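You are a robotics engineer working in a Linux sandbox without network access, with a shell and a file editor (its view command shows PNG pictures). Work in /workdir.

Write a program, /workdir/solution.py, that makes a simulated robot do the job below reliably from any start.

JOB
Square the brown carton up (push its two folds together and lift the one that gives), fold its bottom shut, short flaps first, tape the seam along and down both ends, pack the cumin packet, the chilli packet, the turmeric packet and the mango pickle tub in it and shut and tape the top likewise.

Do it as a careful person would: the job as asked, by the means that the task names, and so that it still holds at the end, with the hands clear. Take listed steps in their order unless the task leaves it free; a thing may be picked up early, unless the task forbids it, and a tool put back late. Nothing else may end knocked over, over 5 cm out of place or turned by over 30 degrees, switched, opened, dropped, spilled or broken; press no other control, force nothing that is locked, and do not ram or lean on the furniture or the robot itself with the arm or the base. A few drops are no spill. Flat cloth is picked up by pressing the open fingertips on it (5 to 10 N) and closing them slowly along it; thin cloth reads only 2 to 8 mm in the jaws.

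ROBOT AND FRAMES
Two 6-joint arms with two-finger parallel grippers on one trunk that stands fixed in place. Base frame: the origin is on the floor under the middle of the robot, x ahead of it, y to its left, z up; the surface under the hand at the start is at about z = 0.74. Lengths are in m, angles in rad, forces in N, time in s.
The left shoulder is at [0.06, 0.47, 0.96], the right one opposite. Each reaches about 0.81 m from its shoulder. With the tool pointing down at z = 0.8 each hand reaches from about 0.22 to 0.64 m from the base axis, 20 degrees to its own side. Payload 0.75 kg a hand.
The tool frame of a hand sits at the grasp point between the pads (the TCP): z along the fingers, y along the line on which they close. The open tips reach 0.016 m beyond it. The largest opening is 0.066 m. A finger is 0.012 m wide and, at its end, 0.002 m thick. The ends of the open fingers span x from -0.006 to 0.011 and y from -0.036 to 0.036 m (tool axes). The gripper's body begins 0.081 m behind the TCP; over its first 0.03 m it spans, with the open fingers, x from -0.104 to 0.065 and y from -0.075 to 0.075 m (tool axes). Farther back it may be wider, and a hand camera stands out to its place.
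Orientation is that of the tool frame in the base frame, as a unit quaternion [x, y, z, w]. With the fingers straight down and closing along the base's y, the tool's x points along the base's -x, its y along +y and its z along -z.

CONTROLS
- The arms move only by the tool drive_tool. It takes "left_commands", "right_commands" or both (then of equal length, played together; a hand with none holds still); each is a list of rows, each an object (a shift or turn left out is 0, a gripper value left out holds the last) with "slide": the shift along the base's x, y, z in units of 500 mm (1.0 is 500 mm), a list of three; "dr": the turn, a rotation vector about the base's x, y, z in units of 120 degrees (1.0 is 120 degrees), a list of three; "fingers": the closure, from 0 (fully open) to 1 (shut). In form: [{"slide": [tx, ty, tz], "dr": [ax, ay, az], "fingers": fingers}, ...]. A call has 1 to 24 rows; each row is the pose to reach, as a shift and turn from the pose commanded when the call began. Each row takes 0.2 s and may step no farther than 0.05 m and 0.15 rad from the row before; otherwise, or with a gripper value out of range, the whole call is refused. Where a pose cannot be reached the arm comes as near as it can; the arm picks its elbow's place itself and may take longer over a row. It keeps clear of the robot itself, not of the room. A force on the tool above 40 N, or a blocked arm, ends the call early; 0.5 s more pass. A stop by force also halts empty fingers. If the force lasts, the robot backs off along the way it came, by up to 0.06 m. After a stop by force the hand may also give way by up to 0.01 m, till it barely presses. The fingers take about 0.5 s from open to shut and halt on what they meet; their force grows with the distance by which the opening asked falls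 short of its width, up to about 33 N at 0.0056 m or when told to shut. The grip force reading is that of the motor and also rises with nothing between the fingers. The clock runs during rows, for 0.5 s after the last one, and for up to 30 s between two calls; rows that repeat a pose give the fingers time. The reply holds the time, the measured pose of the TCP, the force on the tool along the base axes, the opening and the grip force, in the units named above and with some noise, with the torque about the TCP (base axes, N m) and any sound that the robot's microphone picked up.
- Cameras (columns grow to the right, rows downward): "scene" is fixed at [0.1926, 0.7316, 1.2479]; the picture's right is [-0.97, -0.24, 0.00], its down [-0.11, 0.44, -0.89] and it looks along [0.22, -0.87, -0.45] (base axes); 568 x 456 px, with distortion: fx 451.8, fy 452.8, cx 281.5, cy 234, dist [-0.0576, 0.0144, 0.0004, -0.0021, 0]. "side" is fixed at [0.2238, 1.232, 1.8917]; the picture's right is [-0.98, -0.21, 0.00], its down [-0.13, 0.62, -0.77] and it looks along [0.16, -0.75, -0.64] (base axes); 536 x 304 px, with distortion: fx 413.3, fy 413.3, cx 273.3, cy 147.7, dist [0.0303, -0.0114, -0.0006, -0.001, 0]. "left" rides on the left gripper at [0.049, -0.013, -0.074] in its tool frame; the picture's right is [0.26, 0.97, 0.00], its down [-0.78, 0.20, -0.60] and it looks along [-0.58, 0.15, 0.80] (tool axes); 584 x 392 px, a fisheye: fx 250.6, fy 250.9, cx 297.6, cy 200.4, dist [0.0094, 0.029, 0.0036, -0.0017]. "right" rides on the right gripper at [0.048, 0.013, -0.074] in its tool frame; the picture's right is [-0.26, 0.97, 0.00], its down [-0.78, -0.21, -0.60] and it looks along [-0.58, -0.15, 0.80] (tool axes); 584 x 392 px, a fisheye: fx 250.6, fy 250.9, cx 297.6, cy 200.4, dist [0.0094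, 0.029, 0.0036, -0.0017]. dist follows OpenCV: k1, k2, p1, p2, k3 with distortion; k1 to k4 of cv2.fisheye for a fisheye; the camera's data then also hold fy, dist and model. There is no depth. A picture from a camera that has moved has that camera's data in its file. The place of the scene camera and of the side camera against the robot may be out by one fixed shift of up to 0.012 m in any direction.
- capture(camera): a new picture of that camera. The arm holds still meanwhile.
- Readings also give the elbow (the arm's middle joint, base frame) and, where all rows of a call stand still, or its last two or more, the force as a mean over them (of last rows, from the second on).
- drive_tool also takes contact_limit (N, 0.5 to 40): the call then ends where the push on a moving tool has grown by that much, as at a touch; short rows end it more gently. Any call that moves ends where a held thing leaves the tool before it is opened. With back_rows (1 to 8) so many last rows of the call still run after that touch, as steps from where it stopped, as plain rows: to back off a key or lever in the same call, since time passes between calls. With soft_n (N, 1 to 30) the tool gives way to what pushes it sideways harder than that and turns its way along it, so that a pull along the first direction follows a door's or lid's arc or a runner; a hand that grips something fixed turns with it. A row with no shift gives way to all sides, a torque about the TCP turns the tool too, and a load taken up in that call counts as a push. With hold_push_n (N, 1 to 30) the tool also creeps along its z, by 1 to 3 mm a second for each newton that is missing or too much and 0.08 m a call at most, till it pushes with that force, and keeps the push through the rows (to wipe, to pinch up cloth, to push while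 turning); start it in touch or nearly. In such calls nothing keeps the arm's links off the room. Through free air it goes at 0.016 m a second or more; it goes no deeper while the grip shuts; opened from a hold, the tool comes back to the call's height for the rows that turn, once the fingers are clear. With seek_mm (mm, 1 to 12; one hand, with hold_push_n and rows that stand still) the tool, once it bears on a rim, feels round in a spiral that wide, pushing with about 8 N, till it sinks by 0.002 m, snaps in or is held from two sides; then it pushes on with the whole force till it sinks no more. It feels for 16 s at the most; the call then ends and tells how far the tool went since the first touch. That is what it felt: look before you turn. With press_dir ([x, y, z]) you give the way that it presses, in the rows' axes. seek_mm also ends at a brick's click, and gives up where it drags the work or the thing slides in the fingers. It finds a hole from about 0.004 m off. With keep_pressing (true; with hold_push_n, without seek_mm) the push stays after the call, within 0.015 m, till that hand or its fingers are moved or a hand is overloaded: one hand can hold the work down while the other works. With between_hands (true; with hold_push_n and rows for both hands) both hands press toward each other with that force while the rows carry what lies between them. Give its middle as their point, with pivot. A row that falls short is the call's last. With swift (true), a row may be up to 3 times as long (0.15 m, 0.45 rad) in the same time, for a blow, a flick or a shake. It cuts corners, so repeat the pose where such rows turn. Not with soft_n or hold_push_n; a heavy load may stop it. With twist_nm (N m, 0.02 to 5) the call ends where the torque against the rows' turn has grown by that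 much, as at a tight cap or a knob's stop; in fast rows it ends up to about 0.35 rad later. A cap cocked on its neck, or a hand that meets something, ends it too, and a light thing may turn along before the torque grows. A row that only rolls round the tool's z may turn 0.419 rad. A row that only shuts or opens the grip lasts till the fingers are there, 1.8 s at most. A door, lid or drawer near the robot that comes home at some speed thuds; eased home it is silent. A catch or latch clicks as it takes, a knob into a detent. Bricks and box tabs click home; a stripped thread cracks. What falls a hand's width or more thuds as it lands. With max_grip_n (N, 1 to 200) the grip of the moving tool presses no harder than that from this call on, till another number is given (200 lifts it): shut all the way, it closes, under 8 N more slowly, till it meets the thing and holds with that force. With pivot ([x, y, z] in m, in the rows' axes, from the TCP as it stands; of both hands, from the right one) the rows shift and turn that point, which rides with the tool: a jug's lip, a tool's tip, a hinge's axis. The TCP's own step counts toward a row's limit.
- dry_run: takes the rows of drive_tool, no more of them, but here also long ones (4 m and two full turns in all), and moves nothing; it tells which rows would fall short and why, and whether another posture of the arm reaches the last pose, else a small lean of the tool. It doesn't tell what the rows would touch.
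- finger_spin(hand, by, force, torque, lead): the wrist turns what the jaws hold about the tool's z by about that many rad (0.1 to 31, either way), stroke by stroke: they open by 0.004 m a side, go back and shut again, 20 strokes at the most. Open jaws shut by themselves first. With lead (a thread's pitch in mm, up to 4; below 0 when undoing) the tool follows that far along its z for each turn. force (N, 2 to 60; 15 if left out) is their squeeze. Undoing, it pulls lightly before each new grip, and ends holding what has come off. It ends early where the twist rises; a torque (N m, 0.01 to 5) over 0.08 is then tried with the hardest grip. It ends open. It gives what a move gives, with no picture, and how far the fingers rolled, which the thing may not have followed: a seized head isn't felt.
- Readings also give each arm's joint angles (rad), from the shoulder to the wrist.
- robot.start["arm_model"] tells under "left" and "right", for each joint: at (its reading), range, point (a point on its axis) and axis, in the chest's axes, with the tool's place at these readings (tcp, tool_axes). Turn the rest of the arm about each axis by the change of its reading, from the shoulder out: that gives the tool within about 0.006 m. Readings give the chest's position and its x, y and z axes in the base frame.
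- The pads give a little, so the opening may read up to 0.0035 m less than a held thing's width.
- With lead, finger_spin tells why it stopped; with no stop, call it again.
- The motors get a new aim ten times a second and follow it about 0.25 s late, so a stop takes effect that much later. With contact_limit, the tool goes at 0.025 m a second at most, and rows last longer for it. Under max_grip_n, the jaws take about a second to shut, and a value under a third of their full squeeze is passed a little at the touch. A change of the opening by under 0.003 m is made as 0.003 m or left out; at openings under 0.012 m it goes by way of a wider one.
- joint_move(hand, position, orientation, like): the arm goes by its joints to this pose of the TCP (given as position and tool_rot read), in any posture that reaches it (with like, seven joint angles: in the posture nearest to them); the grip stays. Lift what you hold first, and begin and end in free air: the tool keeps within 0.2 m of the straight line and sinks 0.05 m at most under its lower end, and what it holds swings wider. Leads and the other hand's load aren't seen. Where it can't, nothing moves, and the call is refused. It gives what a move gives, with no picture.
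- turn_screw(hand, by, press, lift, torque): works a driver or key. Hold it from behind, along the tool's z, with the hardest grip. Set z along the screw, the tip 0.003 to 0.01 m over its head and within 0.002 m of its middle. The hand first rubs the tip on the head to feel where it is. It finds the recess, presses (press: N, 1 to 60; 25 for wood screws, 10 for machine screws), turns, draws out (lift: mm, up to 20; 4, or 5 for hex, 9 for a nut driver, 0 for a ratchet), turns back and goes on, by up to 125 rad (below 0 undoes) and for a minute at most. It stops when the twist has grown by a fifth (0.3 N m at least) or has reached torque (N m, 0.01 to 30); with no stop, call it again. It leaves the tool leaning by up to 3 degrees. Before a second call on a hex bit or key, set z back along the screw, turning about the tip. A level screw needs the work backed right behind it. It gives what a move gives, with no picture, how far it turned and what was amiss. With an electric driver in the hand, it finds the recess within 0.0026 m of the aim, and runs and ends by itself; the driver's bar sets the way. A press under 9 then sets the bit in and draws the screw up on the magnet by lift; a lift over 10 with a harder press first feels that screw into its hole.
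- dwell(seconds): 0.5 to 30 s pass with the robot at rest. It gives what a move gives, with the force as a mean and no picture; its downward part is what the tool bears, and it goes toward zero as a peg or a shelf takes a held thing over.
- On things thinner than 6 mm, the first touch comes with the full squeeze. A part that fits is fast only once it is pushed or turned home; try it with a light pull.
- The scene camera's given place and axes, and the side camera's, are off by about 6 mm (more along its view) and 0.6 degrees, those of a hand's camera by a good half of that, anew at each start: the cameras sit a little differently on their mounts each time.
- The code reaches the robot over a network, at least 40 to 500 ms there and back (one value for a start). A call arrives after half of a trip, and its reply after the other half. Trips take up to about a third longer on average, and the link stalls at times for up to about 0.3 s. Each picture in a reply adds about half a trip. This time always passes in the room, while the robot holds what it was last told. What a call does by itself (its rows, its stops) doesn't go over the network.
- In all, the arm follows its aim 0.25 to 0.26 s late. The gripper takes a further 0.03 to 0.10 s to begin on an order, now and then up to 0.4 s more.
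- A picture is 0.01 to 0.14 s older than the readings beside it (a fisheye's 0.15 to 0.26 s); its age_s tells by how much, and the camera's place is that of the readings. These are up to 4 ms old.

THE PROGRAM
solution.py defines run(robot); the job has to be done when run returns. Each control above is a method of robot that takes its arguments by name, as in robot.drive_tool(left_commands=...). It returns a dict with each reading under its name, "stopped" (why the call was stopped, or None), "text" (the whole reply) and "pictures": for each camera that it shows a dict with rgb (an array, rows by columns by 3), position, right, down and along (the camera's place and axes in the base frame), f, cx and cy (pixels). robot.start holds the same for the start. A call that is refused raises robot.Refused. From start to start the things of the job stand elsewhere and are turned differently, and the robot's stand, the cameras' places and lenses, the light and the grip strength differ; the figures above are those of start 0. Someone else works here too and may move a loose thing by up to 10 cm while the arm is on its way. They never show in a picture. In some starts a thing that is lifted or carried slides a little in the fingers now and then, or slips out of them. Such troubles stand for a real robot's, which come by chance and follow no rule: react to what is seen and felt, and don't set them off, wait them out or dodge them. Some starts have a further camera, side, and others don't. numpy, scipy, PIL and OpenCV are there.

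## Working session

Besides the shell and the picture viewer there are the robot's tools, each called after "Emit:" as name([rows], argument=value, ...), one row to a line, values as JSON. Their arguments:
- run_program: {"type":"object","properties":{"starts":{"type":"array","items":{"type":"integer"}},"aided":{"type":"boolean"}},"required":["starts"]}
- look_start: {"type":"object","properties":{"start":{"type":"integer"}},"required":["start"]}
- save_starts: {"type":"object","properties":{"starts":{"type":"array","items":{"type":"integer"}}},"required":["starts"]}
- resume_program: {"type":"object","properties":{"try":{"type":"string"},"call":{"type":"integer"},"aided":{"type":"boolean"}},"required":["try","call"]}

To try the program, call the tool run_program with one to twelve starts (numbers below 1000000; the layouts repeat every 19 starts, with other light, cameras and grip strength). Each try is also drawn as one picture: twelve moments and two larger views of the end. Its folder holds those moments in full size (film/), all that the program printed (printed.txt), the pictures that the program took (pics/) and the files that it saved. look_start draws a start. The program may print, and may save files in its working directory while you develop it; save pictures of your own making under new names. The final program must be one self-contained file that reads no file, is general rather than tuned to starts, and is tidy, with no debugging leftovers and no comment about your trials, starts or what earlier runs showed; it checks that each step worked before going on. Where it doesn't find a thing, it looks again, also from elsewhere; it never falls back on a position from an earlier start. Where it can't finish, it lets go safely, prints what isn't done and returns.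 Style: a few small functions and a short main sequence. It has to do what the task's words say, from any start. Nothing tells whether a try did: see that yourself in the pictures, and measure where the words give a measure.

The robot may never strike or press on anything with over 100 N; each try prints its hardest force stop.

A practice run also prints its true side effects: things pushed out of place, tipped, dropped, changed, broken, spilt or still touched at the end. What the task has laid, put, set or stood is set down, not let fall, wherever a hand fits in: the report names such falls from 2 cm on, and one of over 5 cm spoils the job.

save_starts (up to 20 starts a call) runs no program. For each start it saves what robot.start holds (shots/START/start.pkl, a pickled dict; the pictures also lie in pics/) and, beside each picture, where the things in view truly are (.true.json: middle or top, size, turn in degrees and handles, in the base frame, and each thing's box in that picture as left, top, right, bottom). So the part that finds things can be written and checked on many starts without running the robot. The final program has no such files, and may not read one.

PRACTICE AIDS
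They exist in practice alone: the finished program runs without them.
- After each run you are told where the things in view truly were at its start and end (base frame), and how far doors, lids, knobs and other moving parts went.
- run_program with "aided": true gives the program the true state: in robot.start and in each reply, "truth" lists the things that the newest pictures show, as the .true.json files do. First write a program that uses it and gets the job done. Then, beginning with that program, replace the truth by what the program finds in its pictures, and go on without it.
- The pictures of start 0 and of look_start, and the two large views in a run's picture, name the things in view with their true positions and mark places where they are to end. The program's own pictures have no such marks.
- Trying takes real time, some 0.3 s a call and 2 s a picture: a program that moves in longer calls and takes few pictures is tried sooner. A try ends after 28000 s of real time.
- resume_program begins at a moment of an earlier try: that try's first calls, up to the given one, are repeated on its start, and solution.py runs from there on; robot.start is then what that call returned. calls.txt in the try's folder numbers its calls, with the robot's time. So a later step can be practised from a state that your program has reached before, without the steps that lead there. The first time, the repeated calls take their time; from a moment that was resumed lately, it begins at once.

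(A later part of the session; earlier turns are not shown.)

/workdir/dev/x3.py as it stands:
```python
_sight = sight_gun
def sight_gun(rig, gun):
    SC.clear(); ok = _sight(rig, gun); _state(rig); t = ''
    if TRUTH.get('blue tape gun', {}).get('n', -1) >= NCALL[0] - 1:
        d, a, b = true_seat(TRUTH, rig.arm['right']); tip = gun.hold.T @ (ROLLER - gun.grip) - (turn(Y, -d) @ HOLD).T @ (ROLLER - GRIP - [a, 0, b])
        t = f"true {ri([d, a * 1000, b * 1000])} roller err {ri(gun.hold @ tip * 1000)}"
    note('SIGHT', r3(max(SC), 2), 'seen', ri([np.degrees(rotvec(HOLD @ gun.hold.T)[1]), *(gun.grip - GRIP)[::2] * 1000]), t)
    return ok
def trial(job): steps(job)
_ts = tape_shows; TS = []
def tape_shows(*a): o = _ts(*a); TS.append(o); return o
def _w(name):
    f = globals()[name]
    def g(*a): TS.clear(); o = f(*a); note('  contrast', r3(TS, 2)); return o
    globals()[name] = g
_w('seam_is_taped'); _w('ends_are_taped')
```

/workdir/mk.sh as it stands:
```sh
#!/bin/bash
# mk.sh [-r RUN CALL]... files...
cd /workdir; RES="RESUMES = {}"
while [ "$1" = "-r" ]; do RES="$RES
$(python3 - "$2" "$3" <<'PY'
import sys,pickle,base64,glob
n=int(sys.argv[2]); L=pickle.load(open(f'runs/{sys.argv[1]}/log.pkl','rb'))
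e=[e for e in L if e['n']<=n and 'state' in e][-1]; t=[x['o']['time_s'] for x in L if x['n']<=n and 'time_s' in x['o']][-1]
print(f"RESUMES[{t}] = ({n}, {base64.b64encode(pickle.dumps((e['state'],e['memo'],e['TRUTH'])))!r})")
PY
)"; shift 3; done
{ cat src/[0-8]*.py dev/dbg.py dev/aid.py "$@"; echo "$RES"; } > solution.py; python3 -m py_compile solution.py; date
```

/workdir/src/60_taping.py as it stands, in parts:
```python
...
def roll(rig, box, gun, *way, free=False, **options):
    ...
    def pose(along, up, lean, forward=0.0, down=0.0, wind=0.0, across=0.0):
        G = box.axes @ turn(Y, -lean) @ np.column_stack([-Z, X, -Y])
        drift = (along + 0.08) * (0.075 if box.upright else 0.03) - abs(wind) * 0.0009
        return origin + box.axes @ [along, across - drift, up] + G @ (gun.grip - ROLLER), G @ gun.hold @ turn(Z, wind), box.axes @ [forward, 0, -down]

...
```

```bash
cd /workdir; grep -n "take_gun\|put_gun" runs/073_start241/say.txt | cut -c1-130 | sed -n '1,60p'; sed -n 36,60p runs/073_start241/note.txt | cut -c1-200
```

```text
117:#154 298s take_gun R[377,-231,982] e[0,-1,-4] 1d F[0,0,3] o66 C[348,76,866] 161 90 bb=53 fb=52  
118:#155 300s take_gun R[377,-231,842] e[-1,-1,2] 0d F[1,1,5] o66 C[348,76,866] 161 90 bb=53 fb=52  
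120:#157 301s take_gun R[375,-234,802] e[1,-1,0] 0d F[1,2,3] o66 C[348,76,866] 161 90 bb=53 fb=52  
121:#158 302s take_gun R[375,-234,762] e[3,0,1] 0d F[-3,-2,5] o66 C[348,76,866] 161 90 bb=53 fb=52  
122:#159 303s take_gun R[375,-234,762] e[4,1,1] 1d F[0,0,5] o22 C[348,76,866] 161 90 bb=53 fb=52  
123:#160 307s take_gun R[393,-227,912] e[-3,1,-3] 0d F[-10,-6,-4] o22 C[348,76,866] 161 90 bb=53 fb=52  
124:#161 311s take_gun R[438,-277,1046] e[-4,0,-5] 0d F[1,2,-11] o22 C[348,76,866] 161 90 bb=53 fb=52  
154:#187 369s put_gun R[469,-252,958] e[-3,0,5] 1d F[-12,-4,-6] o22 C[348,82,866] 161 90   
155:#188 371s put_gun R[460,-237,939] e[0,0,0] 0d F[1,0,3] o22 C[348,82,866] 161 90   
156:#190 378s put_gun R[374,-237,764] e[1,-2,-1] 1d F[1,1,3] o22 C[348,82,866] 161 90   
157:#191 379s put_gun R[374,-237,764] e[0,-2,-3] 1d F[0,-2,4] o66 C[348,82,866] 161 90   
158:#192 381s put_gun R[374,-237,984] e[-1,1,1] 1d F[1,0,-6] o66 C[348,82,866] 161 90   
168:#204 404s take_gun R[382,-237,982] e[1,0,-3] 1d F[0,1,4] o66 C[348,82,866] 161 90   
169:#205 405s take_gun R[382,-237,842] e[0,0,-2] 0d F[2,0,3] o66 C[348,82,866] 161 90   
171:#207 407s take_gun R[382,-237,802] e[0,1,2] 0d F[2,0,4] o66 C[348,82,866] 161 90   
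172:#208 408s take_gun R[382,-237,762] e[1,-1,1] 1d F[-3,-4,6] o66 C[348,82,866] 161 90   
173:#209 409s take_gun R[382,-237,762] e[2,0,1] 1d F[-3,-5,2] o22 C[348,82,866] 161 90   
174:#210 413s take_gun R[399,-229,912] e[-2,-2,-1] 0d F[-10,-6,-4] o22 C[348,82,866] 161 90   
175:#211 417s take_gun R[447,-276,1046] e[0,-2,-1] 0d F[2,1,-9] o22 C[348,82,866] 161 90   
206:#237 475s put_gun R[469,-253,954] e[-1,0,5] 1d F[-12,-4,-5] o22 C[349,85,866] 162 90   
207:#238 477s put_gun R[461,-238,936] e[-1,1,3] 0d F[-12,-4,2] o22 C[349,85,866] 162 90   
208:#240 484s put_gun R[378,-237,764] e[1,-2,-3] 0d F[3,1,3] o22 C[349,85,866] 162 90   
209:#241 485s put_gun R[378,-237,764] e[-1,-2,-3] 1d F[0,-2,2] o66 C[349,85,866] 162 90   
210:#242 488s put_gun R[378,-237,984] e[1,2,0] 1d F[0,0,-7] o66 C[349,85,866] 162 90   
217:#251 507s take_gun R[383,-238,982] e[0,1,-3] 1d F[0,1,4] o66 C[349,85,866] 162 90   
218:#252 508s take_gun R[383,-238,842] e[0,-1,1] 1d F[1,1,4] o66 C[349,85,866] 162 90   
220:#254 510s take_gun R[380,-238,802] e[0,-1,-1] 0d F[2,0,3] o66 C[349,85,866] 162 90   
221:#255 511s take_gun R[380,-238,762] e[2,2,1] 0d F[-3,-2,6] o66 C[349,85,866] 162 90   
222:#256 512s take_gun R[380,-238,762] e[3,2,2] 1d F[1,0,3] o22 C[349,85,866] 162 90   
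223:#257 516s take_gun R[397,-230,912] e[-1,-2,-2] 0d F[-10,-6,-5] o22 C[349,85,866] 162 90   
224:#258 520s take_gun R[445,-276,1046] e[-3,-2,-4] 1d F[1,1,-10] o22 C[349,85,866] 162 90   
234:#268 539s put_gun R[468,-252,953] e[2,-1,0] 0d F[-14,-4,-4] o22 C[350,87,866] 161 90   
235:#269 540s put_gun R[460,-237,934] e[2,1,-2] 0d F[-10,-3,-5] o22 C[350,87,866] 161 90   
236:#271 547s put_gun R[379,-237,762] e[11,6,14] 3d F[-3,-4,25] o22 C[350,87,866] 161 90   
237:#272 548s put_gun R[379,-237,762] e[0,1,-5] 0d F[0,-1,3] o66 C[350,87,866] 161 90   
238:#273 551s put_gun R[379,-237,982] e[2,3,-1] 1d F[0,0,-6] o66 C[350,87,866] 161 90   
#232 tape_near_end  rip 
#234 tape_near_end  snap 
#242 WHOLE True
#246 carton ok [0.95, 0.87] [326,16,-19] vs expected [0,3,0] err [4,3,-1] [90,90,90,90]  
#249 tape ok [0.81, 0.93] [426,-217,5] vs expected [3,0,1]    
#253 tape ok [0.88, 0.84] [423,-217,5] vs expected [-3,0,0] err [1,1,2]   
#264 SIGHT 0.38 seen [0,0,0] true [-6,3,21] roller err [3,0,2]
#273 STOP the tape gun was not seen in the hand
#280 carton ok [0.94, 0.88] [326,17,-20] vs expected [0,2,-1] err [4,2,-1] [90,90,90,90]  
```

```bash
cd /workdir; awk '/^#2(3[89]|[4-7][0-9]) /' runs/073_start245/say.txt | cut -c1-140
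```

```text
#238 520s park L[300,300,1040] e[-2,-1,0] 0d F[7,-5,2] o66 C[358,88,866] 161 90   
#239 524s take_gun R[369,-291,982] e[1,0,-1] 1d F[1,1,4] o66 C[358,88,866] 161 90   
#240 526s take_gun R[369,-291,842] e[-1,1,1] 0d F[0,1,4] o66 C[358,88,866] 161 90   
#242 528s take_gun R[366,-289,802] e[0,-2,1] 0d F[2,1,4] o66 C[358,88,866] 161 90   
#243 530s take_gun R[366,-289,762] e[2,2,0] 0d F[-4,-3,7] o66 C[358,88,866] 161 90   
#244 531s take_gun R[366,-289,762] e[3,3,0] 1d F[2,-1,1] o22 C[358,88,866] 161 90   
#245 535s take_gun R[385,-282,912] e[-2,-1,-2] 0d F[-10,-4,-4] o22 C[358,88,866] 161 90   
#246 539s take_gun R[427,-334,1046] e[-1,-1,-1] 1d F[1,0,-10] o22 C[358,88,866] 161 90   
#247 542s hold_seam L[251,44,1027] e[5,-1,0] 1d F[-2,10,-2] o66 C[358,88,866] 161 90   
#248 542s hold_seam L[251,44,997] e[-1,-1,1] 0d F[0,-1,4] o66 C[358,88,866] 161 90   
#249 545s hold_seam L[251,44,937] e[-2,0,1] 1d F[0,-4,28] o66 C[357,85,866] 161 90   
#250 547s tape_far_end R[455,-155,1156] e[-1,2,-2] 0d F[-10,-5,-10] o22 C[357,85,866] 161 90   
#251 549s tape_far_end R[495,-42,1142] e[-2,1,3] 0d F[-15,-12,-13] o22 C[357,85,866] 161 90   
#253 552s tape_far_end R[515,-58,1047] e[2,2,-2] 0d F[16,9,-2] o22 C[357,85,866] 161 90   
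#254 553s tape_far_end R[509,-56,1051] e[1,-1,-3] 0d F[19,11,-3] o22 C[357,85,866] 161 90   
#255 556s tape_far_end R[500,-36,1095] e[-11,7,16] 1d F[-12,-11,-11] o23 C[357,85,866] 161 90   rip, rip, rip 
#256 558s tape_far_end R[493,-50,1105] e[-19,15,12] 3d F[18,15,6] o22 C[357,85,866] 161 90   
#257 560s tape_far_end R[475,-43,1117] e[-8,6,5] 1d F[18,12,3] o22 C[357,85,866] 161 90   
#258 564s tape_far_end R[394,-12,1121] e[3,-2,6] 1d F[6,5,7] o22 C[357,85,866] 161 90   rip, rip 
#260 566s hold_edge L[249,43,958] e[-3,2,-3] 0d F[0,-1,-6] o66 C[357,87,866] 161 90   
#261 569s hold_edge L[354,82,964] e[-3,3,-3] 0d F[-8,5,0] o0 C[357,87,866] 161 90   
#262 571s hold_edge L[354,82,934] e[0,-1,0] 1d F[-2,3,19] o0 C[357,85,866] 161 90   
#264 582s tape_near_end R[87,106,1066] e[-2,-1,-5] 2d F[4,-17,-6] o22 C[357,84,866] 161 90   rip, rip, rip, rip rip, rip 
#265 584s tape_near_end R[66,114,1033] e[0,-1,4] 1d F[0,2,1] o22 C[357,84,866] 161 90   
#266 586s tape_near_end R[66,118,1016] e[2,-1,3] 1d F[-4,-1,0] o23 C[357,84,866] 161 90   
#267 589s tape_near_end R[67,127,980] e[-1,0,7] 2d F[-6,-2,-2] o24 C[357,84,866] 161 90   rip 
#268 593s tape_near_end R[98,103,1051] e[-2,-2,4] 1d F[3,-16,-7] o24 C[357,84,866] 162 90   rip 
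#269 595s tape_near_end R[113,99,1165] e[1,-2,3] 1d F[2,-17,-14] o24 C[357,84,866] 162 90   snap 
#270 596s tape_seam L[360,99,984] e[1,-1,0] 0d F[-1,-1,-6] o0 C[358,91,866] 162 90   
#271 601s tape_seam R[352,-205,1187] e[-1,-2,2] 0d F[2,3,2] o22 C[358,91,866] 162 90   
#272 603s put_gun R[457,-310,963] e[-3,2,9] 0d F[-10,-3,0] o28 C[358,91,866] 162 90   
#273 605s put_gun R[450,-294,945] e[8,-14,22] 7d F[4,0,1] o0 C[358,91,866] 162 90   stopped in row 1 (right hand): the held thing left the t
#274 606s withdraw L[362,97,989] e[0,0,-3] 1d F[-8,6,-2] o0 R[458,-308,967] e[-1,0,-2] 0d F[2,0,4] o0 C[358,91,866] 162 90   
#275 607s draw_back L[365,123,1020] e[-1,-1,-7] 1d F[0,-1,-6] o0 C[358,91,866] 162 90   
#276 609s draw_back R[468,-325,1020] e[-1,-1,-4] 1d F[-2,0,-6] o0 C[358,91,866] 162 90   
#277 613s survey L[240,144,1139] e[4,3,10] 1d F[2,0,-5] o66 R[240,-113,1139] e[-1,-2,8] 1d F[0,-2,-5] o66 C[358,91,866] 162 90   
```

```bash
cd /workdir; sed -i 's/- abs(wind) \* 0.0009/- abs(wind) * 0.0006/' src/60_taping.py; cp -r src tmp/src_074; ./mk.sh dev/x3.py; cat dev/lat.py | head -30
```

```text
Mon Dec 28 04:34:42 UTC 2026
# lateral offsets of the roller (in my box axes: + is left) by phase
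exec(open('/workdir/dev/off.py').read()); exec(open('/workdir/dev/aid.py').read())
rows = {}
for run in sorted(sum([glob.glob(f'/workdir/runs/{a}*') for a in sys.argv[1:] if a[0] == '0'], [])):
    for e in log(run):
        if 'state' not in e or 'right_commands' not in e['kw']: continue
        a = e['state']['right']; T = e['TRUTH']
        if a['weight'] < 3 or T.get('blue tape gun', {}).get('n', -1) < e['n'] or 'back wall' not in T: continue
        box = object.__new__(Carton); box.__dict__.update(pickle.loads(e['memo'])['job']['box'][1]); E = LENGTH / 2 + CARD + ROLLER_RADIUS
        push = box.axes.T @ a['aim'][2]
        f, b = T['brown carton'], T['back wall']; cc = (np.array(f['centre']) + b['centre']) / 2
        p, G = true_roller(T, a['R']); A = turn(Z, f['yaw']); A = A if A[:, 0] @ box.axes[:, 0] > 0 else A @ turn(Z, 180)
        l = A.T @ (p - cc); up = (l[2] - HEIGHT / 2 - 0.014) * 1000
        if push[0] < -1 and push[2] > 2.5 and up < -12: ph = '1 far wall'
        elif push[2] < -9 and l[0] > 0: ph = '2 top far'
        elif push[2] < -4 and l[0] < 0: ph = '3 top near'
        elif push[0] > 1 and -48 < up < -18: ph = '4 near first'
        elif push[0] > 1 and up <= -48: ph = '5 near last'
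        else: continue
        G0 = e['o']['right_gripper_force']
        rows.setdefault(('top' if box.upright else 'bot', ph, 'weak' if G0 < 27 else 'strong'), []).append(round(l[1] * 1000))
for k in sorted(rows): v = rows[k]; print(*k, f'mean {np.mean(v):.0f} sd {np.std(v):.0f}', sorted(v) if '-v' in sys.argv else (min(v), max(v), len(v)))
```

Emit:
run_program(starts=[247,248,249,250,251,252,253,254,255,256,257,258], aided=true)

```text
start 247: the program ran to its end; ended at 645 s after 388 calls; force stops 0; side effects: none; picture: runs/074_start247/film.png
truly, at the start (base frame, m): brown carton middle [0.335, 0.06, 0.742], turned -80.0 degrees; cumin packet middle [0.507, 0.165, 0.758], turned 101.0 degrees; brown carton inside top [0.292, 0.052, 0.818], turned -80.0 degrees; chilli packet middle [0.576, 0.049, 0.758], turned -79.0 degrees; turmeric packet middle [0.563, -0.057, 0.758], turned -89.0 degrees; mango pickle tub middle [0.591, -0.137, 0.774], turned -7.0 degrees; brown carton left top flap middle [0.414, 0.104, 0.748], turned to 0.0 degrees (shut 90.0, open 0.0); brown carton left wall middle [0.33, 0.09, 0.748], turned to 2.0 degrees (shut 90.0, open 0.0); mister bottle middle [0.34, -0.788, 0.81], turned -90.0 degrees; brown carton front top flap middle [0.423, 0.075, 0.742], turned to 0.0 degrees (shut 90.0, open 0.0); brown carton left bottom flap middle [0.247, 0.075, 0.748], turned to 0.0 degrees (shut 90.0, open 0.0); brown carton front bottom flap middle [0.248, 0.045, 0.742], turned to 0.0 degrees (shut 90.0, open 0.0); mister pump middle [0.36, -0.935, 0.817], turned -90.0 degrees; mister board middle [0.325, -0.85, 0.786], turned -90.0 degrees; duster middle [0.483, -0.534, 0.76], its own corners [[0.441, -0.571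, 0.744], [0.398, -0.513, 0.756], [0.572, -0.51, 0.744], [0.546, -0.57, 0.745]], 24% lying open; brown carton back top flap middle [0.449, -0.072, 0.751], turned to 0.0 degrees (shut 90.0, open 0.0)
truly, at the end (base frame, m): brown carton middle [0.383, 0.0, 0.792], turned -90.0 degrees; cumin packet middle [0.331, 0.049, 0.765], turned 89.0 degrees; brown carton inside top [0.306, -0.001, 0.748], turned -90.0 degrees; chilli packet middle [0.337, -0.079, 0.765], turned -85.0 degrees; turmeric packet middle [0.563, -0.057, 0.758], turned -89.0 degrees; mango pickle tub middle [0.591, -0.137, 0.774], turned -7.0 degrees; brown carton right top flap middle [0.307, -0.111, 0.877], turned to 0.0 degrees (shut 90.0, open 0.0); brown carton left top flap middle [0.305, 0.104, 0.877], turned to -1.3 degrees (shut 90.0, open 0.0); brown carton back top flap middle [0.229, -0.008, 0.881], turned to -1.1 degrees (shut 90.0, open 0.0); brown carton front top flap middle [0.383, 0.0, 0.881], turned to -0.5 degrees (shut 90.0, open 0.0); brown carton right wall middle [0.307, -0.111, 0.792], turned to 87.5 degrees (shut 90.0, open 0.0); brown carton left wall middle [0.305, 0.103, 0.792], turned to 87.5 degrees (shut 90.0, open 0.0); brown carton back wall middle [0.229, -0.008, 0.792], turned to 92.5 degrees (shut 90.0, open 0.0); brown carton right bottom flap middle [0.305, -0.073, 0.746], turned to 89.8 degrees (shut 90.0, open 0.0); brown carton left bottom flap middle [0.307, 0.065, 0.746], turned to 89.8 degrees (shut 90.0, open 0.0); brown carton back bottom flap middle [0.268, -0.007, 0.742], turned to 90.0 degrees (shut 90.0, open 0.0)
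truly, parts that move: brown carton left top flap turns from 90 (shut) to 0 (open) degrees: 0 at the start, -1.3 to 0 on the way, -1.3 at the end; brown carton left wall turns from 90 (shut) to 0 (open) degrees: 2 at the start, 2 to 135 on the way, 87.5 at the end; brown carton front top flap turns from 90 (shut) to 0 (open) degrees: 0 at the start, -1.2 to 2.7 on the way, -0.5 at the end; brown carton left bottom flap turns from 90 (shut) to 0 (open) degrees: 0 at the start, 0 to 131.6 on the way, 89.8 at the end; brown carton front bottom flap turns from 90 (shut) to 0 (open) degrees: 0 at the start, -1.7 to 90.3 on the way, 90.1 at the end; brown carton back top flap turns from 90 (shut) to 0 (open) degrees: 0 at the start, -1.2 to 2.1 on the way, -1.1 at the end; brown carton back bottom flap turns from 90 (shut) to 0 (open) degrees: 0 at the start, -1.2 to 90.3 on the way, 90 at the end; brown carton right bottom flap turns from 90 (shut) to 0 (open) degrees: -0 at the start, -0 to 133 on the way, 89.8 at the end
pack the turmeric packet: the turmeric packet is not where it was
pack the turmeric packet: the turmeric packet is not where it was
pack the turmeric packet: the turmeric packet is not where it was
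pack the turmeric packet: the turmeric packet is not where it was
Failed('could not pack the turmeric packet')

start 248: the program ran to its end; ended at 1209 s after 651 calls; force stops 0; side effects: none; picture: runs/074_start248/film.png
truly, at the start (base frame, m): brown carton middle [0.385, 0.07, 0.742], turned -90.0 degrees; cumin packet middle [0.585, 0.12, 0.758], turned -87.0 degrees; brown carton inside top [0.34, 0.07, 0.818], turned -90.0 degrees; chilli packet middle [0.585, 0.037, 0.758], turned -89.0 degrees; turmeric packet middle [0.585, -0.047, 0.758], turned -93.0 degrees; mango pickle tub middle [0.578, -0.144, 0.774], turned -76.0 degrees; brown carton back wall middle [0.385, -0.08, 0.751], turned to 178.0 degrees (shut 90.0, open 0.0); brown carton back bottom flap middle [0.296, -0.08, 0.751], turned to 0.0 degrees (shut 90.0, open 0.0); brown carton back top flap middle [0.474, -0.08, 0.751], turned to 0.0 degrees (shut 90.0, open 0.0); blue tape gun middle [0.419, -0.267, 0.769], turned 0.0 degrees; brown carton front bottom flap middle [0.296, 0.07, 0.742], turned to 0.0 degrees (shut 90.0, open 0.0); brown carton left bottom flap middle [0.3, 0.1, 0.748], turned to 0.0 degrees (shut 90.0, open 0.0); brown carton left wall middle [0.385, 0.1, 0.748], turned to 2.0 degrees (shut 90.0, open 0.0); brown carton front top flap middle [0.474, 0.07, 0.742], turned to 0.0 degrees (shut 90.0, open 0.0); brown carton left top flap middle [0.47, 0.1, 0.748], turned to 0.0 degrees (shut 90.0, open 0.0)
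truly, at the end (base frame, m): brown carton middle [0.365, -0.054, 0.792], turned 158.0 degrees; cumin packet middle [0.449, -0.036, 0.765], turned 156.0 degrees; brown carton inside top [0.393, 0.018, 0.748], turned 158.0 degrees; chilli packet middle [0.322, 0.016, 0.765], turned 168.0 degrees; turmeric packet middle [0.384, -0.013, 0.761], turned 157.0 degrees; mango pickle tub middle [0.407, 0.055, 0.777], turned -38.0 degrees; brown carton front top flap middle [0.379, -0.018, 0.843], turned to 90.3 degrees (shut 90.0, open 0.0); brown carton right top flap middle [0.327, 0.045, 0.839], turned to 90.0 degrees (shut 90.0, open 0.0); brown carton back top flap middle [0.403, 0.055, 0.843], turned to 90.3 degrees (shut 90.0, open 0.0); brown carton left top flap middle [0.454, -0.008, 0.839], turned to 90.0 degrees (shut 90.0, open 0.0); brown carton right wall middle [0.291, 0.058, 0.792], turned to 88.1 degrees (shut 90.0, open 0.0); brown carton back wall middle [0.417, 0.091, 0.792], turned to 91.9 degrees (shut 90.0, open 0.0); brown carton left wall middle [0.49, -0.021, 0.792], turned to 88.1 degrees (shut 90.0, open 0.0); brown carton front bottom flap middle [0.379, -0.018, 0.742], turned to 90.0 degrees (shut 90.0, open 0.0); brown carton back bottom flap middle [0.403, 0.055, 0.742], turned to 90.0 degrees (shut 90.0, open 0.0); blue tape gun middle [0.421, -0.269, 0.769], turned 2.0 degrees
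truly, parts that move: brown carton back wall turns from 90 (shut) to 0 (open) degrees: 178 at the start, 45 to 178 on the way, 91.9 at the end; brown carton back bottom flap turns from 90 (shut) to 0 (open) degrees: 0 at the start, -1.2 to 90.3 on the way, 90 at the end; brown carton back top flap turns from 90 (shut) to 0 (open) degrees: 0 at the start, -2.7 to 90.3 on the way, 90.3 at the end; brown carton front bottom flap turns from 90 (shut) to 0 (open) degrees: 0 at the start, -1.2 to 90.3 on the way, 90 at the end; brown carton left bottom flap turns from 90 (shut) to 0 (open) degrees: 0 at the start, 0 to 132.2 on the way, 89.7 at the end; brown carton left wall turns from 90 (shut) to 0 (open) degrees: 2 at the start, 2 to 135 on the way, 88.1 at the end; brown carton front top flap turns from 90 (shut) to 0 (open) degrees: 0 at the start, -1.6 to 90.3 on the way, 90.3 at the end; brown carton left top flap turns from 90 (shut) to 0 (open) degrees: 0 at the start, 0 to 130.1 on the way, 90 at the end
tape the seam: stopped in row 9 (right hand): the held thing left the tool; the commanded pose is now the measured one
Failed('could not tape the seam')

start 249: the program ran to its end; ended at 878 s after 466 calls; force stops 0; side effects: none; picture: runs/074_start249/film.png
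truly, at the start (base frame, m): brown carton middle [0.385, 0.12, 0.742], turned -90.0 degrees; cumin packet middle [0.584, 0.186, 0.758], turned 34.0 degrees; brown carton inside top [0.34, 0.12, 0.818], turned -90.0 degrees; chilli packet middle [0.585, 0.087, 0.758], turned -89.0 degrees; turmeric packet middle [0.568, 0.004, 0.758], turned -170.0 degrees; mango pickle tub middle [0.563, -0.098, 0.774], turned 163.0 degrees; brown carton back bottom flap middle [0.296, -0.03, 0.751], turned to 0.0 degrees (shut 90.0, open 0.0); brown carton back wall middle [0.385, -0.03, 0.751], turned to 178.0 degrees (shut 90.0, open 0.0); blue tape gun middle [0.419, -0.217, 0.769], turned 0.0 degrees; brown carton back top flap middle [0.474, -0.03, 0.751], turned to 0.0 degrees (shut 90.0, open 0.0); brown carton left bottom flap middle [0.3, 0.15, 0.748], turned to 0.0 degrees (shut 90.0, open 0.0); brown carton left wall middle [0.385, 0.15, 0.748], turned to 2.0 degrees (shut 90.0, open 0.0); brown carton front bottom flap middle [0.296, 0.12, 0.742], turned to 0.0 degrees (shut 90.0, open 0.0); brown carton left top flap middle [0.47, 0.15, 0.748], turned to 0.0 degrees (shut 90.0, open 0.0); brown carton front top flap middle [0.474, 0.12, 0.742], turned to 0.0 degrees (shut 90.0, open 0.0)
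truly, at the end (base frame, m): brown carton middle [0.371, -0.063, 0.792], turned 157.0 degrees; cumin packet middle [0.441, -0.037, 0.765], turned -23.0 degrees; brown carton inside top [0.401, 0.008, 0.748], turned 157.0 degrees; chilli packet middle [0.316, 0.01, 0.765], turned 159.0 degrees; turmeric packet middle [0.379, -0.017, 0.763], turned 158.0 degrees; mango pickle tub middle [0.418, 0.052, 0.777], turned -170.0 degrees; blue tape gun middle [0.419, -0.219, 0.769], turned 2.0 degrees; brown carton right top flap middle [0.337, 0.036, 0.839], turned to 90.0 degrees (shut 90.0, open 0.0); brown carton back top flap middle [0.413, 0.045, 0.843], turned to 90.3 degrees (shut 90.0, open 0.0); brown carton front top flap middle [0.386, -0.028, 0.843], turned to 90.3 degrees (shut 90.0, open 0.0); brown carton right wall middle [0.301, 0.051, 0.792], turned to 88.4 degrees (shut 90.0, open 0.0); brown carton back wall middle [0.428, 0.08, 0.792], turned to 91.6 degrees (shut 90.0, open 0.0); duster middle [0.483, -0.484, 0.76], its own corners [[0.441, -0.521, 0.744], [0.397, -0.464, 0.756], [0.572, -0.461, 0.744], [0.546, -0.52, 0.745]], 24% lying open; brown carton left top flap middle [0.462, -0.019, 0.839], turned to 90.0 degrees (shut 90.0, open 0.0); brown carton back bottom flap middle [0.413, 0.045, 0.742], turned to 90.0 degrees (shut 90.0, open 0.0); brown carton front bottom flap middle [0.386, -0.028, 0.742], turned to 90.0 degrees (shut 90.0, open 0.0)
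truly, parts that move: brown carton back bottom flap turns from 90 (shut) to 0 (open) degrees: 0 at the start, -0.7 to 90.3 on the way, 90 at the end; brown carton back wall turns from 90 (shut) to 0 (open) degrees: 178 at the start, 45 to 178 on the way, 91.6 at the end; brown carton back top flap turns from 90 (shut) to 0 (open) degrees: 0 at the start, -0.9 to 90.3 on the way, 90.3 at the end; brown carton left bottom flap turns from 90 (shut) to 0 (open) degrees: 0 at the start, 0 to 131.4 on the way, 89.7 at the end; brown carton left wall turns from 90 (shut) to 0 (open) degrees: 2 at the start, 2 to 135 on the way, 88.4 at the end; brown carton front bottom flap turns from 90 (shut) to 0 (open) degrees: 0 at the start, -0.7 to 90.3 on the way, 90 at the end; brown carton left top flap turns from 90 (shut) to 0 (open) degrees: 0 at the start, 0 to 132.3 on the way, 90 at the end; brown carton front top flap turns from 90 (shut) to 0 (open) degrees: 0 at the start, -1.9 to 90.3 on the way, 90.3 at the end

start 250: the program ran to its end; ended at 856 s after 479 calls; force stops 0; side effects: none; picture: runs/074_start250/film.png
truly, at the start (base frame, m): brown carton middle [0.395, 0.065, 0.742], turned -116.0 degrees; cumin packet middle [0.609, 0.125, 0.758], turned -64.0 degrees; brown carton inside top [0.354, 0.084, 0.818], turned -116.0 degrees; chilli packet middle [0.612, 0.04, 0.758], turned -90.0 degrees; turmeric packet middle [0.612, -0.037, 0.758], turned -84.0 degrees; mango pickle tub middle [0.64, -0.129, 0.774], turned 52.0 degrees; brown carton left bottom flap middle [0.331, 0.129, 0.748], turned to 0.0 degrees (shut 90.0, open 0.0); brown carton left wall middle [0.408, 0.092, 0.748], turned to 2.0 degrees (shut 90.0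, open 0.0); brown carton front bottom flap middle [0.315, 0.104, 0.742], turned to 0.0 degrees (shut 90.0, open 0.0); brown carton back wall middle [0.329, -0.07, 0.751], turned to 178.0 degrees (shut 90.0, open 0.0); brown carton right wall middle [0.316, -0.097, 0.744], turned to 2.0 degrees (shut 90.0, open 0.0); brown carton back top flap middle [0.409, -0.109, 0.751], turned to 0.0 degrees (shut 90.0, open 0.0); brown carton right top flap middle [0.393, -0.134, 0.744], turned to -0.0 degrees (shut 90.0, open 0.0); brown carton back bottom flap middle [0.249, -0.031, 0.751], turned to 0.0 degrees (shut 90.0, open 0.0); brown carton left top flap middle [0.484, 0.055, 0.748], turned to 0.0 degrees (shut 90.0, open 0.0); brown carton right bottom flap middle [0.24, -0.06, 0.744], turned to -0.0 degrees (shut 90.0, open 0.0)
truly, at the end (base frame, m): brown carton middle [0.26, -0.007, 0.792], turned 130.0 degrees; cumin packet middle [0.34, -0.028, 0.765], turned 119.0 degrees; brown carton inside top [0.319, 0.042, 0.748], turned 130.0 degrees; chilli packet middle [0.254, 0.073, 0.765], turned 136.0 degrees; turmeric packet middle [0.294, 0.021, 0.761], turned 130.0 degrees; mango pickle tub middle [0.354, 0.074, 0.777], turned 66.0 degrees; brown carton front top flap middle [0.283, 0.012, 0.867], turned to 51.5 degrees (shut 90.0, open 0.0); brown carton left top flap middle [0.361, -0.01, 0.84], turned to 88.5 degrees (shut 90.0, open 0.0); brown carton back top flap middle [0.352, 0.075, 0.866], turned to 53.0 degrees (shut 90.0, open 0.0); brown carton right top flap middle [0.274, 0.097, 0.84], turned to 88.5 degrees (shut 90.0, open 0.0); blue tape gun middle [0.381, -0.237, 0.795], turned -67.0 degrees; brown carton left wall middle [0.387, -0.038,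 0.792], turned to 88.1 degrees (shut 90.0, open 0.0); brown carton front bottom flap middle [0.29, 0.017, 0.742], turned to 90.0 degrees (shut 90.0, open 0.0); brown carton left bottom flap middle [0.361, -0.01, 0.745], turned to 89.7 degrees (shut 90.0, open 0.0); brown carton right wall middle [0.249, 0.126, 0.792], turned to 88.1 degrees (shut 90.0, open 0.0); brown carton back wall middle [0.375, 0.095, 0.792], turned to 91.9 degrees (shut 90.0, open 0.0)
truly, parts that move: brown carton left bottom flap turns from 90 (shut) to 0 (open) degrees: 0 at the start, 0 to 128.8 on the way, 89.7 at the end; brown carton left wall turns from 90 (shut) to 0 (open) degrees: 2 at the start, 2 to 135 on the way, 88.1 at the end; brown carton front bottom flap turns from 90 (shut) to 0 (open) degrees: 0 at the start, -1.3 to 90.3 on the way, 90 at the end; brown carton back wall turns from 90 (shut) to 0 (open) degrees: 178 at the start, 45 to 178 on the way, 91.9 at the end; brown carton right wall turns from 90 (shut) to 0 (open) degrees: 2 at the start, 2 to 135 on the way, 88.1 at the end; brown carton back top flap turns from 90 (shut) to 0 (open) degrees: 0 at the start, -1.3 to 90.3 on the way, 53 at the end; brown carton right top flap turns from 90 (shut) to 0 (open) degrees: -0 at the start, -0 to 129.5 on the way, 88.5 at the end; brown carton back bottom flap turns from 90 (shut) to 0 (open) degrees: 0 at the start, -0.5 to 90.3 on the way, 90 at the end
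tape the seam: something was in the way of the right hand
Failed('the tape gun was not found')

start 251: the program ran to its end; ended at 1009 s after 510 calls; force stops 0; side effects: none; picture: runs/074_start251/film.png
truly, at the start (base frame, m): brown carton middle [0.324, 0.039, 0.742], turned -80.0 degrees; cumin packet middle [0.566, 0.149, 0.758], turned -139.0 degrees; brown carton inside top [0.28, 0.032, 0.818], turned -80.0 degrees; chilli packet middle [0.566, 0.027, 0.758], turned -84.0 degrees; turmeric packet middle [0.535, -0.048, 0.758], turned -87.0 degrees; mango pickle tub middle [0.61, -0.126, 0.774], turned 177.0 degrees; brown carton back wall middle [0.349, -0.108, 0.751], turned to 178.0 degrees (shut 90.0, open 0.0); brown carton back bottom flap middle [0.261, -0.123, 0.751], turned to 0.0 degrees (shut 90.0, open 0.0); brown carton right wall middle [0.354, -0.138, 0.744], turned to 2.0 degrees (shut 90.0, open 0.0); brown carton right bottom flap middle [0.27, -0.152, 0.744], turned to -0.0 degrees (shut 90.0, open 0.0); brown carton back top flap middle [0.437, -0.093, 0.751], turned to 0.0 degrees (shut 90.0, open 0.0); brown carton front bottom flap middle [0.236, 0.024, 0.742], turned to 0.0 degrees (shut 90.0, open 0.0); brown carton left wall middle [0.319, 0.069, 0.748], turned to 2.0 degrees (shut 90.0, open 0.0); brown carton left bottom flap middle [0.235, 0.055, 0.748], turned to 0.0 degrees (shut 90.0, open 0.0); brown carton front top flap middle [0.411, 0.054, 0.742], turned to 0.0 degrees (shut 90.0, open 0.0); blue tape gun middle [0.453, -0.262, 0.769], turned -3.0 degrees
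truly, at the end (base frame, m): brown carton middle [0.355, -0.056, 0.792], turned 157.0 degrees; cumin packet middle [0.414, -0.03, 0.765], turned 159.0 degrees; brown carton inside top [0.385, 0.015, 0.748], turned 157.0 degrees; chilli packet middle [0.297, 0.017, 0.765], turned 159.0 degrees; turmeric packet middle [0.361, -0.007, 0.764], turned 150.0 degrees; mango pickle tub middle [0.396, 0.061, 0.777], turned -147.0 degrees; brown carton right top flap middle [0.32, 0.042, 0.839], turned to 90.0 degrees (shut 90.0, open 0.0); brown carton back top flap middle [0.396, 0.052, 0.843], turned to 90.3 degrees (shut 90.0, open 0.0); blue tape gun middle [0.462, -0.269, 0.769], turned -4.0 degrees; brown carton right wall middle [0.284, 0.056, 0.792], turned to 88.6 degrees (shut 90.0, open 0.0); brown carton back wall middle [0.411, 0.087, 0.792], turned to 91.4 degrees (shut 90.0, open 0.0); brown carton front top flap middle [0.37, -0.021, 0.843], turned to 90.3 degrees (shut 90.0, open 0.0); brown carton left top flap middle [0.446, -0.012, 0.839], turned to 90.0 degrees (shut 90.0, open 0.0); duster middle [0.433, -0.534, 0.76], its own corners [[0.391, -0.571, 0.744], [0.347, -0.514, 0.756], [0.522, -0.511, 0.744], [0.496, -0.57, 0.745]], 24% lying open; brown carton right bottom flap middle [0.32, 0.042, 0.745], turned to 89.7 degrees (shut 90.0, open 0.0); brown carton back bottom flap middle [0.396, 0.052, 0.742], turned to 90.0 degrees (shut 90.0, open 0.0)
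truly, parts that move: brown carton back wall turns from 90 (shut) to 0 (open) degrees: 178 at the start, 45 to 178 on the way, 91.4 at the end; brown carton back bottom flap turns from 90 (shut) to 0 (open) degrees: 0 at the start, -0.7 to 90.3 on the way, 90 at the end; brown carton right wall turns from 90 (shut) to 0 (open) degrees: 2 at the start, 2 to 135 on the way, 88.6 at the end; brown carton right bottom flap turns from 90 (shut) to 0 (open) degrees: -0 at the start, -0 to 132.1 on the way, 89.7 at the end; brown carton back top flap turns from 90 (shut) to 0 (open) degrees: 0 at the start, -1.5 to 90.3 on the way, 90.3 at the end; brown carton front bottom flap turns from 90 (shut) to 0 (open) degrees: 0 at the start, -1.6 to 90.3 on the way, 90 at the end; brown carton left wall turns from 90 (shut) to 0 (open) degrees: 2 at the start, 2 to 135 on the way, 88.6 at the end; brown carton left bottom flap turns from 90 (shut) to 0 (open) degrees: 0 at the start, 0 to 132.6 on the way, 89.7 at the end

start 252: the program ran to its end; ended at 1022 s after 543 calls; force stops 0; side effects: none; picture: runs/074_start252/film.png
truly, at the start (base frame, m): brown carton middle [0.346, 0.079, 0.742], turned -76.0 degrees; cumin packet middle [0.599, 0.145, 0.758], turned -59.0 degrees; brown carton inside top [0.302, 0.068, 0.818], turned -76.0 degrees; chilli packet middle [0.58, 0.056, 0.758], turned -83.0 degrees; turmeric packet middle [0.586, -0.029, 0.758], turned -115.0 degrees; mango pickle tub middle [0.603, -0.152, 0.774], turned -28.0 degrees; brown carton back bottom flap middle [0.295, -0.088, 0.751], turned to 0.0 degrees (shut 90.0, open 0.0); brown carton back wall middle [0.382, -0.067, 0.751], turned to 178.0 degrees (shut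 90.0, open 0.0); brown carton right bottom flap middle [0.306, -0.116, 0.744], turned to -0.0 degrees (shut 90.0, open 0.0); brown carton right wall middle [0.389, -0.096, 0.744], turned to 2.0 degrees (shut 90.0, open 0.0); brown carton left top flap middle [0.421, 0.128, 0.748], turned to 0.0 degrees (shut 90.0, open 0.0); brown carton left wall middle [0.338, 0.108, 0.748], turned to 2.0 degrees (shut 90.0, open 0.0); brown carton front top flap middle [0.432, 0.1, 0.742], turned to 0.0 degrees (shut 90.0, open 0.0); brown carton back top flap middle [0.468, -0.045, 0.751], turned to 0.0 degrees (shut 90.0, open 0.0); brown carton right top flap middle [0.471, -0.076, 0.744], turned to -0.0 degrees (shut 90.0, open 0.0); brown carton left bottom flap middle [0.256, 0.088, 0.748], turned to 0.0 degrees (shut 90.0, open 0.0)
truly, at the end (base frame, m): brown carton middle [0.345, -0.061, 0.792], turned 154.0 degrees; cumin packet middle [0.44, -0.05, 0.765], turned 154.0 degrees; brown carton inside top [0.379, 0.008, 0.748], turned 154.0 degrees; chilli packet middle [0.316, 0.004, 0.765], turned 156.0 degrees; turmeric packet middle [0.373, -0.025, 0.763], turned 154.0 degrees; mango pickle tub middle [0.394, 0.051, 0.777], turned 2.0 degrees; blue tape gun middle [0.417, -0.277, 0.769], turned -1.0 degrees; brown carton right top flap middle [0.317, 0.038, 0.839], turned to 90.0 degrees (shut 90.0, open 0.0); brown carton back top flap middle [0.395, 0.043, 0.843], turned to 90.3 degrees (shut 90.0, open 0.0); brown carton front top flap middle [0.362, -0.027, 0.843], turned to 90.3 degrees (shut 90.0, open 0.0); brown carton right wall middle [0.282, 0.055, 0.792], turned to 89.8 degrees (shut 90.0, open 0.0); brown carton back wall middle [0.412, 0.077, 0.792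], turned to 90.2 degrees (shut 90.0, open 0.0); brown carton left top flap middle [0.44, -0.022, 0.839], turned to 90.0 degrees (shut 90.0, open 0.0); brown carton right bottom flap middle [0.317, 0.038, 0.745], turned to 89.7 degrees (shut 90.0, open 0.0); brown carton left wall middle [0.475, -0.039, 0.792], turned to 89.8 degrees (shut 90.0, open 0.0); brown carton back bottom flap middle [0.395, 0.043, 0.742], turned to 90.0 degrees (shut 90.0, open 0.0)
truly, parts that move: brown carton back bottom flap turns from 90 (shut) to 0 (open) degrees: 0 at the start, -1 to 90.3 on the way, 90 at the end; brown carton back wall turns from 90 (shut) to 0 (open) degrees: 178 at the start, 45 to 178 on the way, 90.2 at the end; brown carton right bottom flap turns from 90 (shut) to 0 (open) degrees: -0 at the start, -0 to 130.6 on the way, 89.7 at the end; brown carton right wall turns from 90 (shut) to 0 (open) degrees: 2 at the start, 2 to 135 on the way, 89.8 at the end; brown carton left top flap turns from 90 (shut) to 0 (open) degrees: 0 at the start, -1.1 to 128.8 on the way, 90 at the end; brown carton left wall turns from 90 (shut) to 0 (open) degrees: 2 at the start, 2 to 135 on the way, 89.8 at the end; brown carton front top flap turns from 90 (shut) to 0 (open) degrees: 0 at the start, -1.5 to 90.3 on the way, 90.3 at the end; brown carton back top flap turns from 90 (shut) to 0 (open) degrees: 0 at the start, -0.8 to 90.3 on the way, 90.3 at the end
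tape the seam: the tape tore at the far edge

start 253: the program ran to its end; ended at 961 s after 486 calls; force stops 0; side effects: none; picture: runs/074_start253/film.png
truly, at the start (base frame, m): brown carton middle [0.382, 0.168, 0.742], turned -86.0 degrees; cumin packet middle [0.656, 0.211, 0.758], turned -87.0 degrees; brown carton inside top [0.337, 0.165, 0.818], turned -86.0 degrees; chilli packet middle [0.622, 0.136, 0.758], turned -97.0 degrees; turmeric packet middle [0.589, 0.006, 0.758], turned -173.0 degrees; mango pickle tub middle [0.582, 0.294, 0.774], turned 81.0 degrees; brown carton back bottom flap middle [0.303, 0.013, 0.751], turned to 0.0 degrees (shut 90.0, open 0.0); brown carton back wall middle [0.392, 0.019, 0.751], turned to 178.0 degrees (shut 90.0, open 0.0); brown carton left wall middle [0.38, 0.198, 0.748], turned to 2.0 degrees (shut 90.0, open 0.0); brown carton left bottom flap middle [0.295, 0.192, 0.748], turned to 0.0 degrees (shut 90.0, open 0.0); brown carton left top flap middle [0.464, 0.204, 0.748], turned to 0.0 degrees (shut 90.0, open 0.0); brown carton front bottom flap middle [0.293, 0.162, 0.742], turned to 0.0 degrees (shut 90.0, open 0.0); brown carton back top flap middle [0.48, 0.024, 0.751], turned to 0.0 degrees (shut 90.0, open 0.0); brown carton front top flap middle [0.47, 0.174, 0.742], turned to 0.0 degrees (shut 90.0, open 0.0); blue tape gun middle [0.464, -0.166, 0.769], turned 3.0 degrees
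truly, at the end (base frame, m): brown carton middle [0.355, -0.011, 0.792], turned 155.0 degrees; cumin packet middle [0.435, 0.002, 0.765], turned 152.0 degrees; brown carton inside top [0.388, 0.058, 0.748], turned 155.0 degrees; chilli packet middle [0.314, 0.061, 0.765], turned 160.0 degrees; turmeric packet middle [0.375, 0.029, 0.761], turned 156.0 degrees; mango pickle tub middle [0.409, 0.1, 0.779], turned 169.0 degrees; brown carton right top flap middle [0.323, 0.09, 0.839], turned to 90.0 degrees (shut 90.0, open 0.0); brown carton back top flap middle [0.399, 0.096, 0.843], turned to 90.3 degrees (shut 90.0, open 0.0); brown carton right wall middle [0.288, 0.105, 0.792], turned to 87.7 degrees (shut 90.0, open 0.0); brown carton back wall middle [0.415, 0.13, 0.792], turned to 92.3 degrees (shut 90.0, open 0.0); brown carton front top flap middle [0.371, 0.023, 0.843], turned to 90.3 degrees (shut 90.0, open 0.0); duster middle [0.483, -0.434, 0.76], its own corners [[0.441, -0.471, 0.744], [0.397, -0.414, 0.756], [0.572, -0.411, 0.744], [0.546, -0.47, 0.745]], 24% lying open; blue tape gun middle [0.468, -0.158, 0.769], turned -1.0 degrees; brown carton left top flap middle [0.446, 0.029, 0.839], turned to 90.0 degrees (shut 90.0, open 0.0); brown carton back bottom flap middle [0.399, 0.096, 0.742], turned to 90.0 degrees (shut 90.0, open 0.0); brown carton front bottom flap middle [0.371, 0.023, 0.742], turned to 90.0 degrees (shut 90.0, open 0.0)
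truly, parts that move: brown carton back bottom flap turns from 90 (shut) to 0 (open) degrees: 0 at the start, -0.9 to 90.3 on the way, 90 at the end; brown carton back wall turns from 90 (shut) to 0 (open) degrees: 178 at the start, 45 to 178 on the way, 92.3 at the end; brown carton left wall turns from 90 (shut) to 0 (open) degrees: 2 at the start, 2 to 135 on the way, 87.7 at the end; brown carton left bottom flap turns from 90 (shut) to 0 (open) degrees: 0 at the start, 0 to 132.5 on the way, 89.7 at the end; brown carton left top flap turns from 90 (shut) to 0 (open) degrees: 0 at the start, -1.5 to 128.4 on the way, 90 at the end; brown carton front bottom flap turns from 90 (shut) to 0 (open) degrees: 0 at the start, -1.5 to 90.3 on the way, 90 at the end; brown carton back top flap turns from 90 (shut) to 0 (open) degrees: 0 at the start, -3.9 to 90.3 on the way, 90.3 at the end; brown carton front top flap turns from 90 (shut) to 0 (open) degrees: 0 at the start, -2.1 to 90.3 on the way, 90.3 at the end
pack the chilli packet: the chilli packet was missed

start 254: the program ran to its end; ended at 1064 s after 505 calls; force stops 0; side effects: none; picture: runs/074_start254/film.png
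truly, at the start (base frame, m): brown carton middle [0.385, 0.17, 0.742], turned -90.0 degrees; cumin packet middle [0.66, 0.272, 0.758], turned 174.0 degrees; brown carton inside top [0.34, 0.17, 0.818], turned -90.0 degrees; chilli packet middle [0.571, 0.189, 0.758], turned -115.0 degrees; turmeric packet middle [0.636, 0.065, 0.758], turned 107.0 degrees; mango pickle tub middle [0.633, -0.111, 0.774], turned 52.0 degrees; brown carton back wall middle [0.385, 0.02, 0.751], turned to 178.0 degrees (shut 90.0, open 0.0); brown carton back bottom flap middle [0.296, 0.02, 0.751], turned to 0.0 degrees (shut 90.0, open 0.0); blue tape gun middle [0.419, -0.167, 0.769], turned 0.0 degrees; brown carton back top flap middle [0.474, 0.02, 0.751], turned to 0.0 degrees (shut 90.0, open 0.0); brown carton left wall middle [0.385, 0.2, 0.748], turned to 2.0 degrees (shut 90.0, open 0.0); brown carton left top flap middle [0.47, 0.2, 0.748], turned to 0.0 degrees (shut 90.0, open 0.0); brown carton front top flap middle [0.474, 0.17, 0.742], turned to 0.0 degrees (shut 90.0, open 0.0); brown carton left bottom flap middle [0.3, 0.2, 0.748], turned to 0.0 degrees (shut 90.0, open 0.0); brown carton front bottom flap middle [0.296, 0.17, 0.742], turned to 0.0 degrees (shut 90.0, open 0.0); duster middle [0.483, -0.434, 0.76], its own corners [[0.441, -0.471, 0.744], [0.397, -0.414, 0.756], [0.572, -0.411, 0.744], [0.546, -0.47, 0.745]], 24% lying open
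truly, at the end (base frame, m): brown carton middle [0.358, -0.013, 0.792], turned 156.0 degrees; cumin packet middle [0.452, 0.0, 0.765], turned 157.0 degrees; brown carton inside top [0.39, 0.057, 0.748], turned 156.0 degrees; chilli packet middle [0.331, 0.05, 0.765], turned 158.0 degrees; turmeric packet middle [0.386, 0.023, 0.763], turned -24.0 degrees; mango pickle tub middle [0.408, 0.095, 0.777], turned 76.0 degrees; brown carton right top flap middle [0.326, 0.086, 0.839], turned to 90.0 degrees (shut 90.0, open 0.0); brown carton back top flap middle [0.403, 0.093, 0.843], turned to 90.3 degrees (shut 90.0, open 0.0); brown carton right wall middle [0.291, 0.101, 0.792], turned to 88.9 degrees (shut 90.0, open 0.0); brown carton back wall middle [0.419, 0.128, 0.792], turned to 91.1 degrees (shut 90.0, open 0.0); blue tape gun middle [0.424, -0.167, 0.769], turned 0.0 degrees; brown carton front top flap middle [0.374, 0.021, 0.843], turned to 90.3 degrees (shut 90.0, open 0.0); duster middle [0.483, -0.434, 0.76], its own corners [[0.441, -0.471, 0.744], [0.397, -0.414, 0.756], [0.572, -0.411, 0.744], [0.546, -0.47, 0.745]], 24% lying open; brown carton left top flap middle [0.451, 0.028, 0.839], turned to 90.0 degrees (shut 90.0, open 0.0); brown carton back bottom flap middle [0.403, 0.093, 0.742], turned to 90.0 degrees (shut 90.0, open 0.0); brown carton front bottom flap middle [0.374, 0.021, 0.742], turned to 90.0 degrees (shut 90.0, open 0.0)
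truly, parts that move: brown carton back wall turns from 90 (shut) to 0 (open) degrees: 178 at the start, 45 to 178 on the way, 91.1 at the end; brown carton back bottom flap turns from 90 (shut) to 0 (open) degrees: 0 at the start, -0.9 to 90.3 on the way, 90 at the end; brown carton back top flap turns from 90 (shut) to 0 (open) degrees: 0 at the start, -3.6 to 90.3 on the way, 90.3 at the end; brown carton left wall turns from 90 (shut) to 0 (open) degrees: 2 at the start, 2 to 135 on the way, 88.9 at the end; brown carton left top flap turns from 90 (shut) to 0 (open) degrees: 0 at the start, -0.7 to 132 on the way, 90 at the end; brown carton front top flap turns from 90 (shut) to 0 (open) degrees: 0 at the start, -1 to 90.3 on the way, 90.3 at the end; brown carton left bottom flap turns from 90 (shut) to 0 (open) degrees: 0 at the start, 0 to 132.9 on the way, 89.7 at the end; brown carton front bottom flap turns from 90 (shut) to 0 (open) degrees: 0 at the start, 0 to 90.3 on the way, 90 at the end

start 255: the program ran to its end; ended at 1001 s after 466 calls; force stops 0; side effects: none; picture: runs/074_start255/film.png
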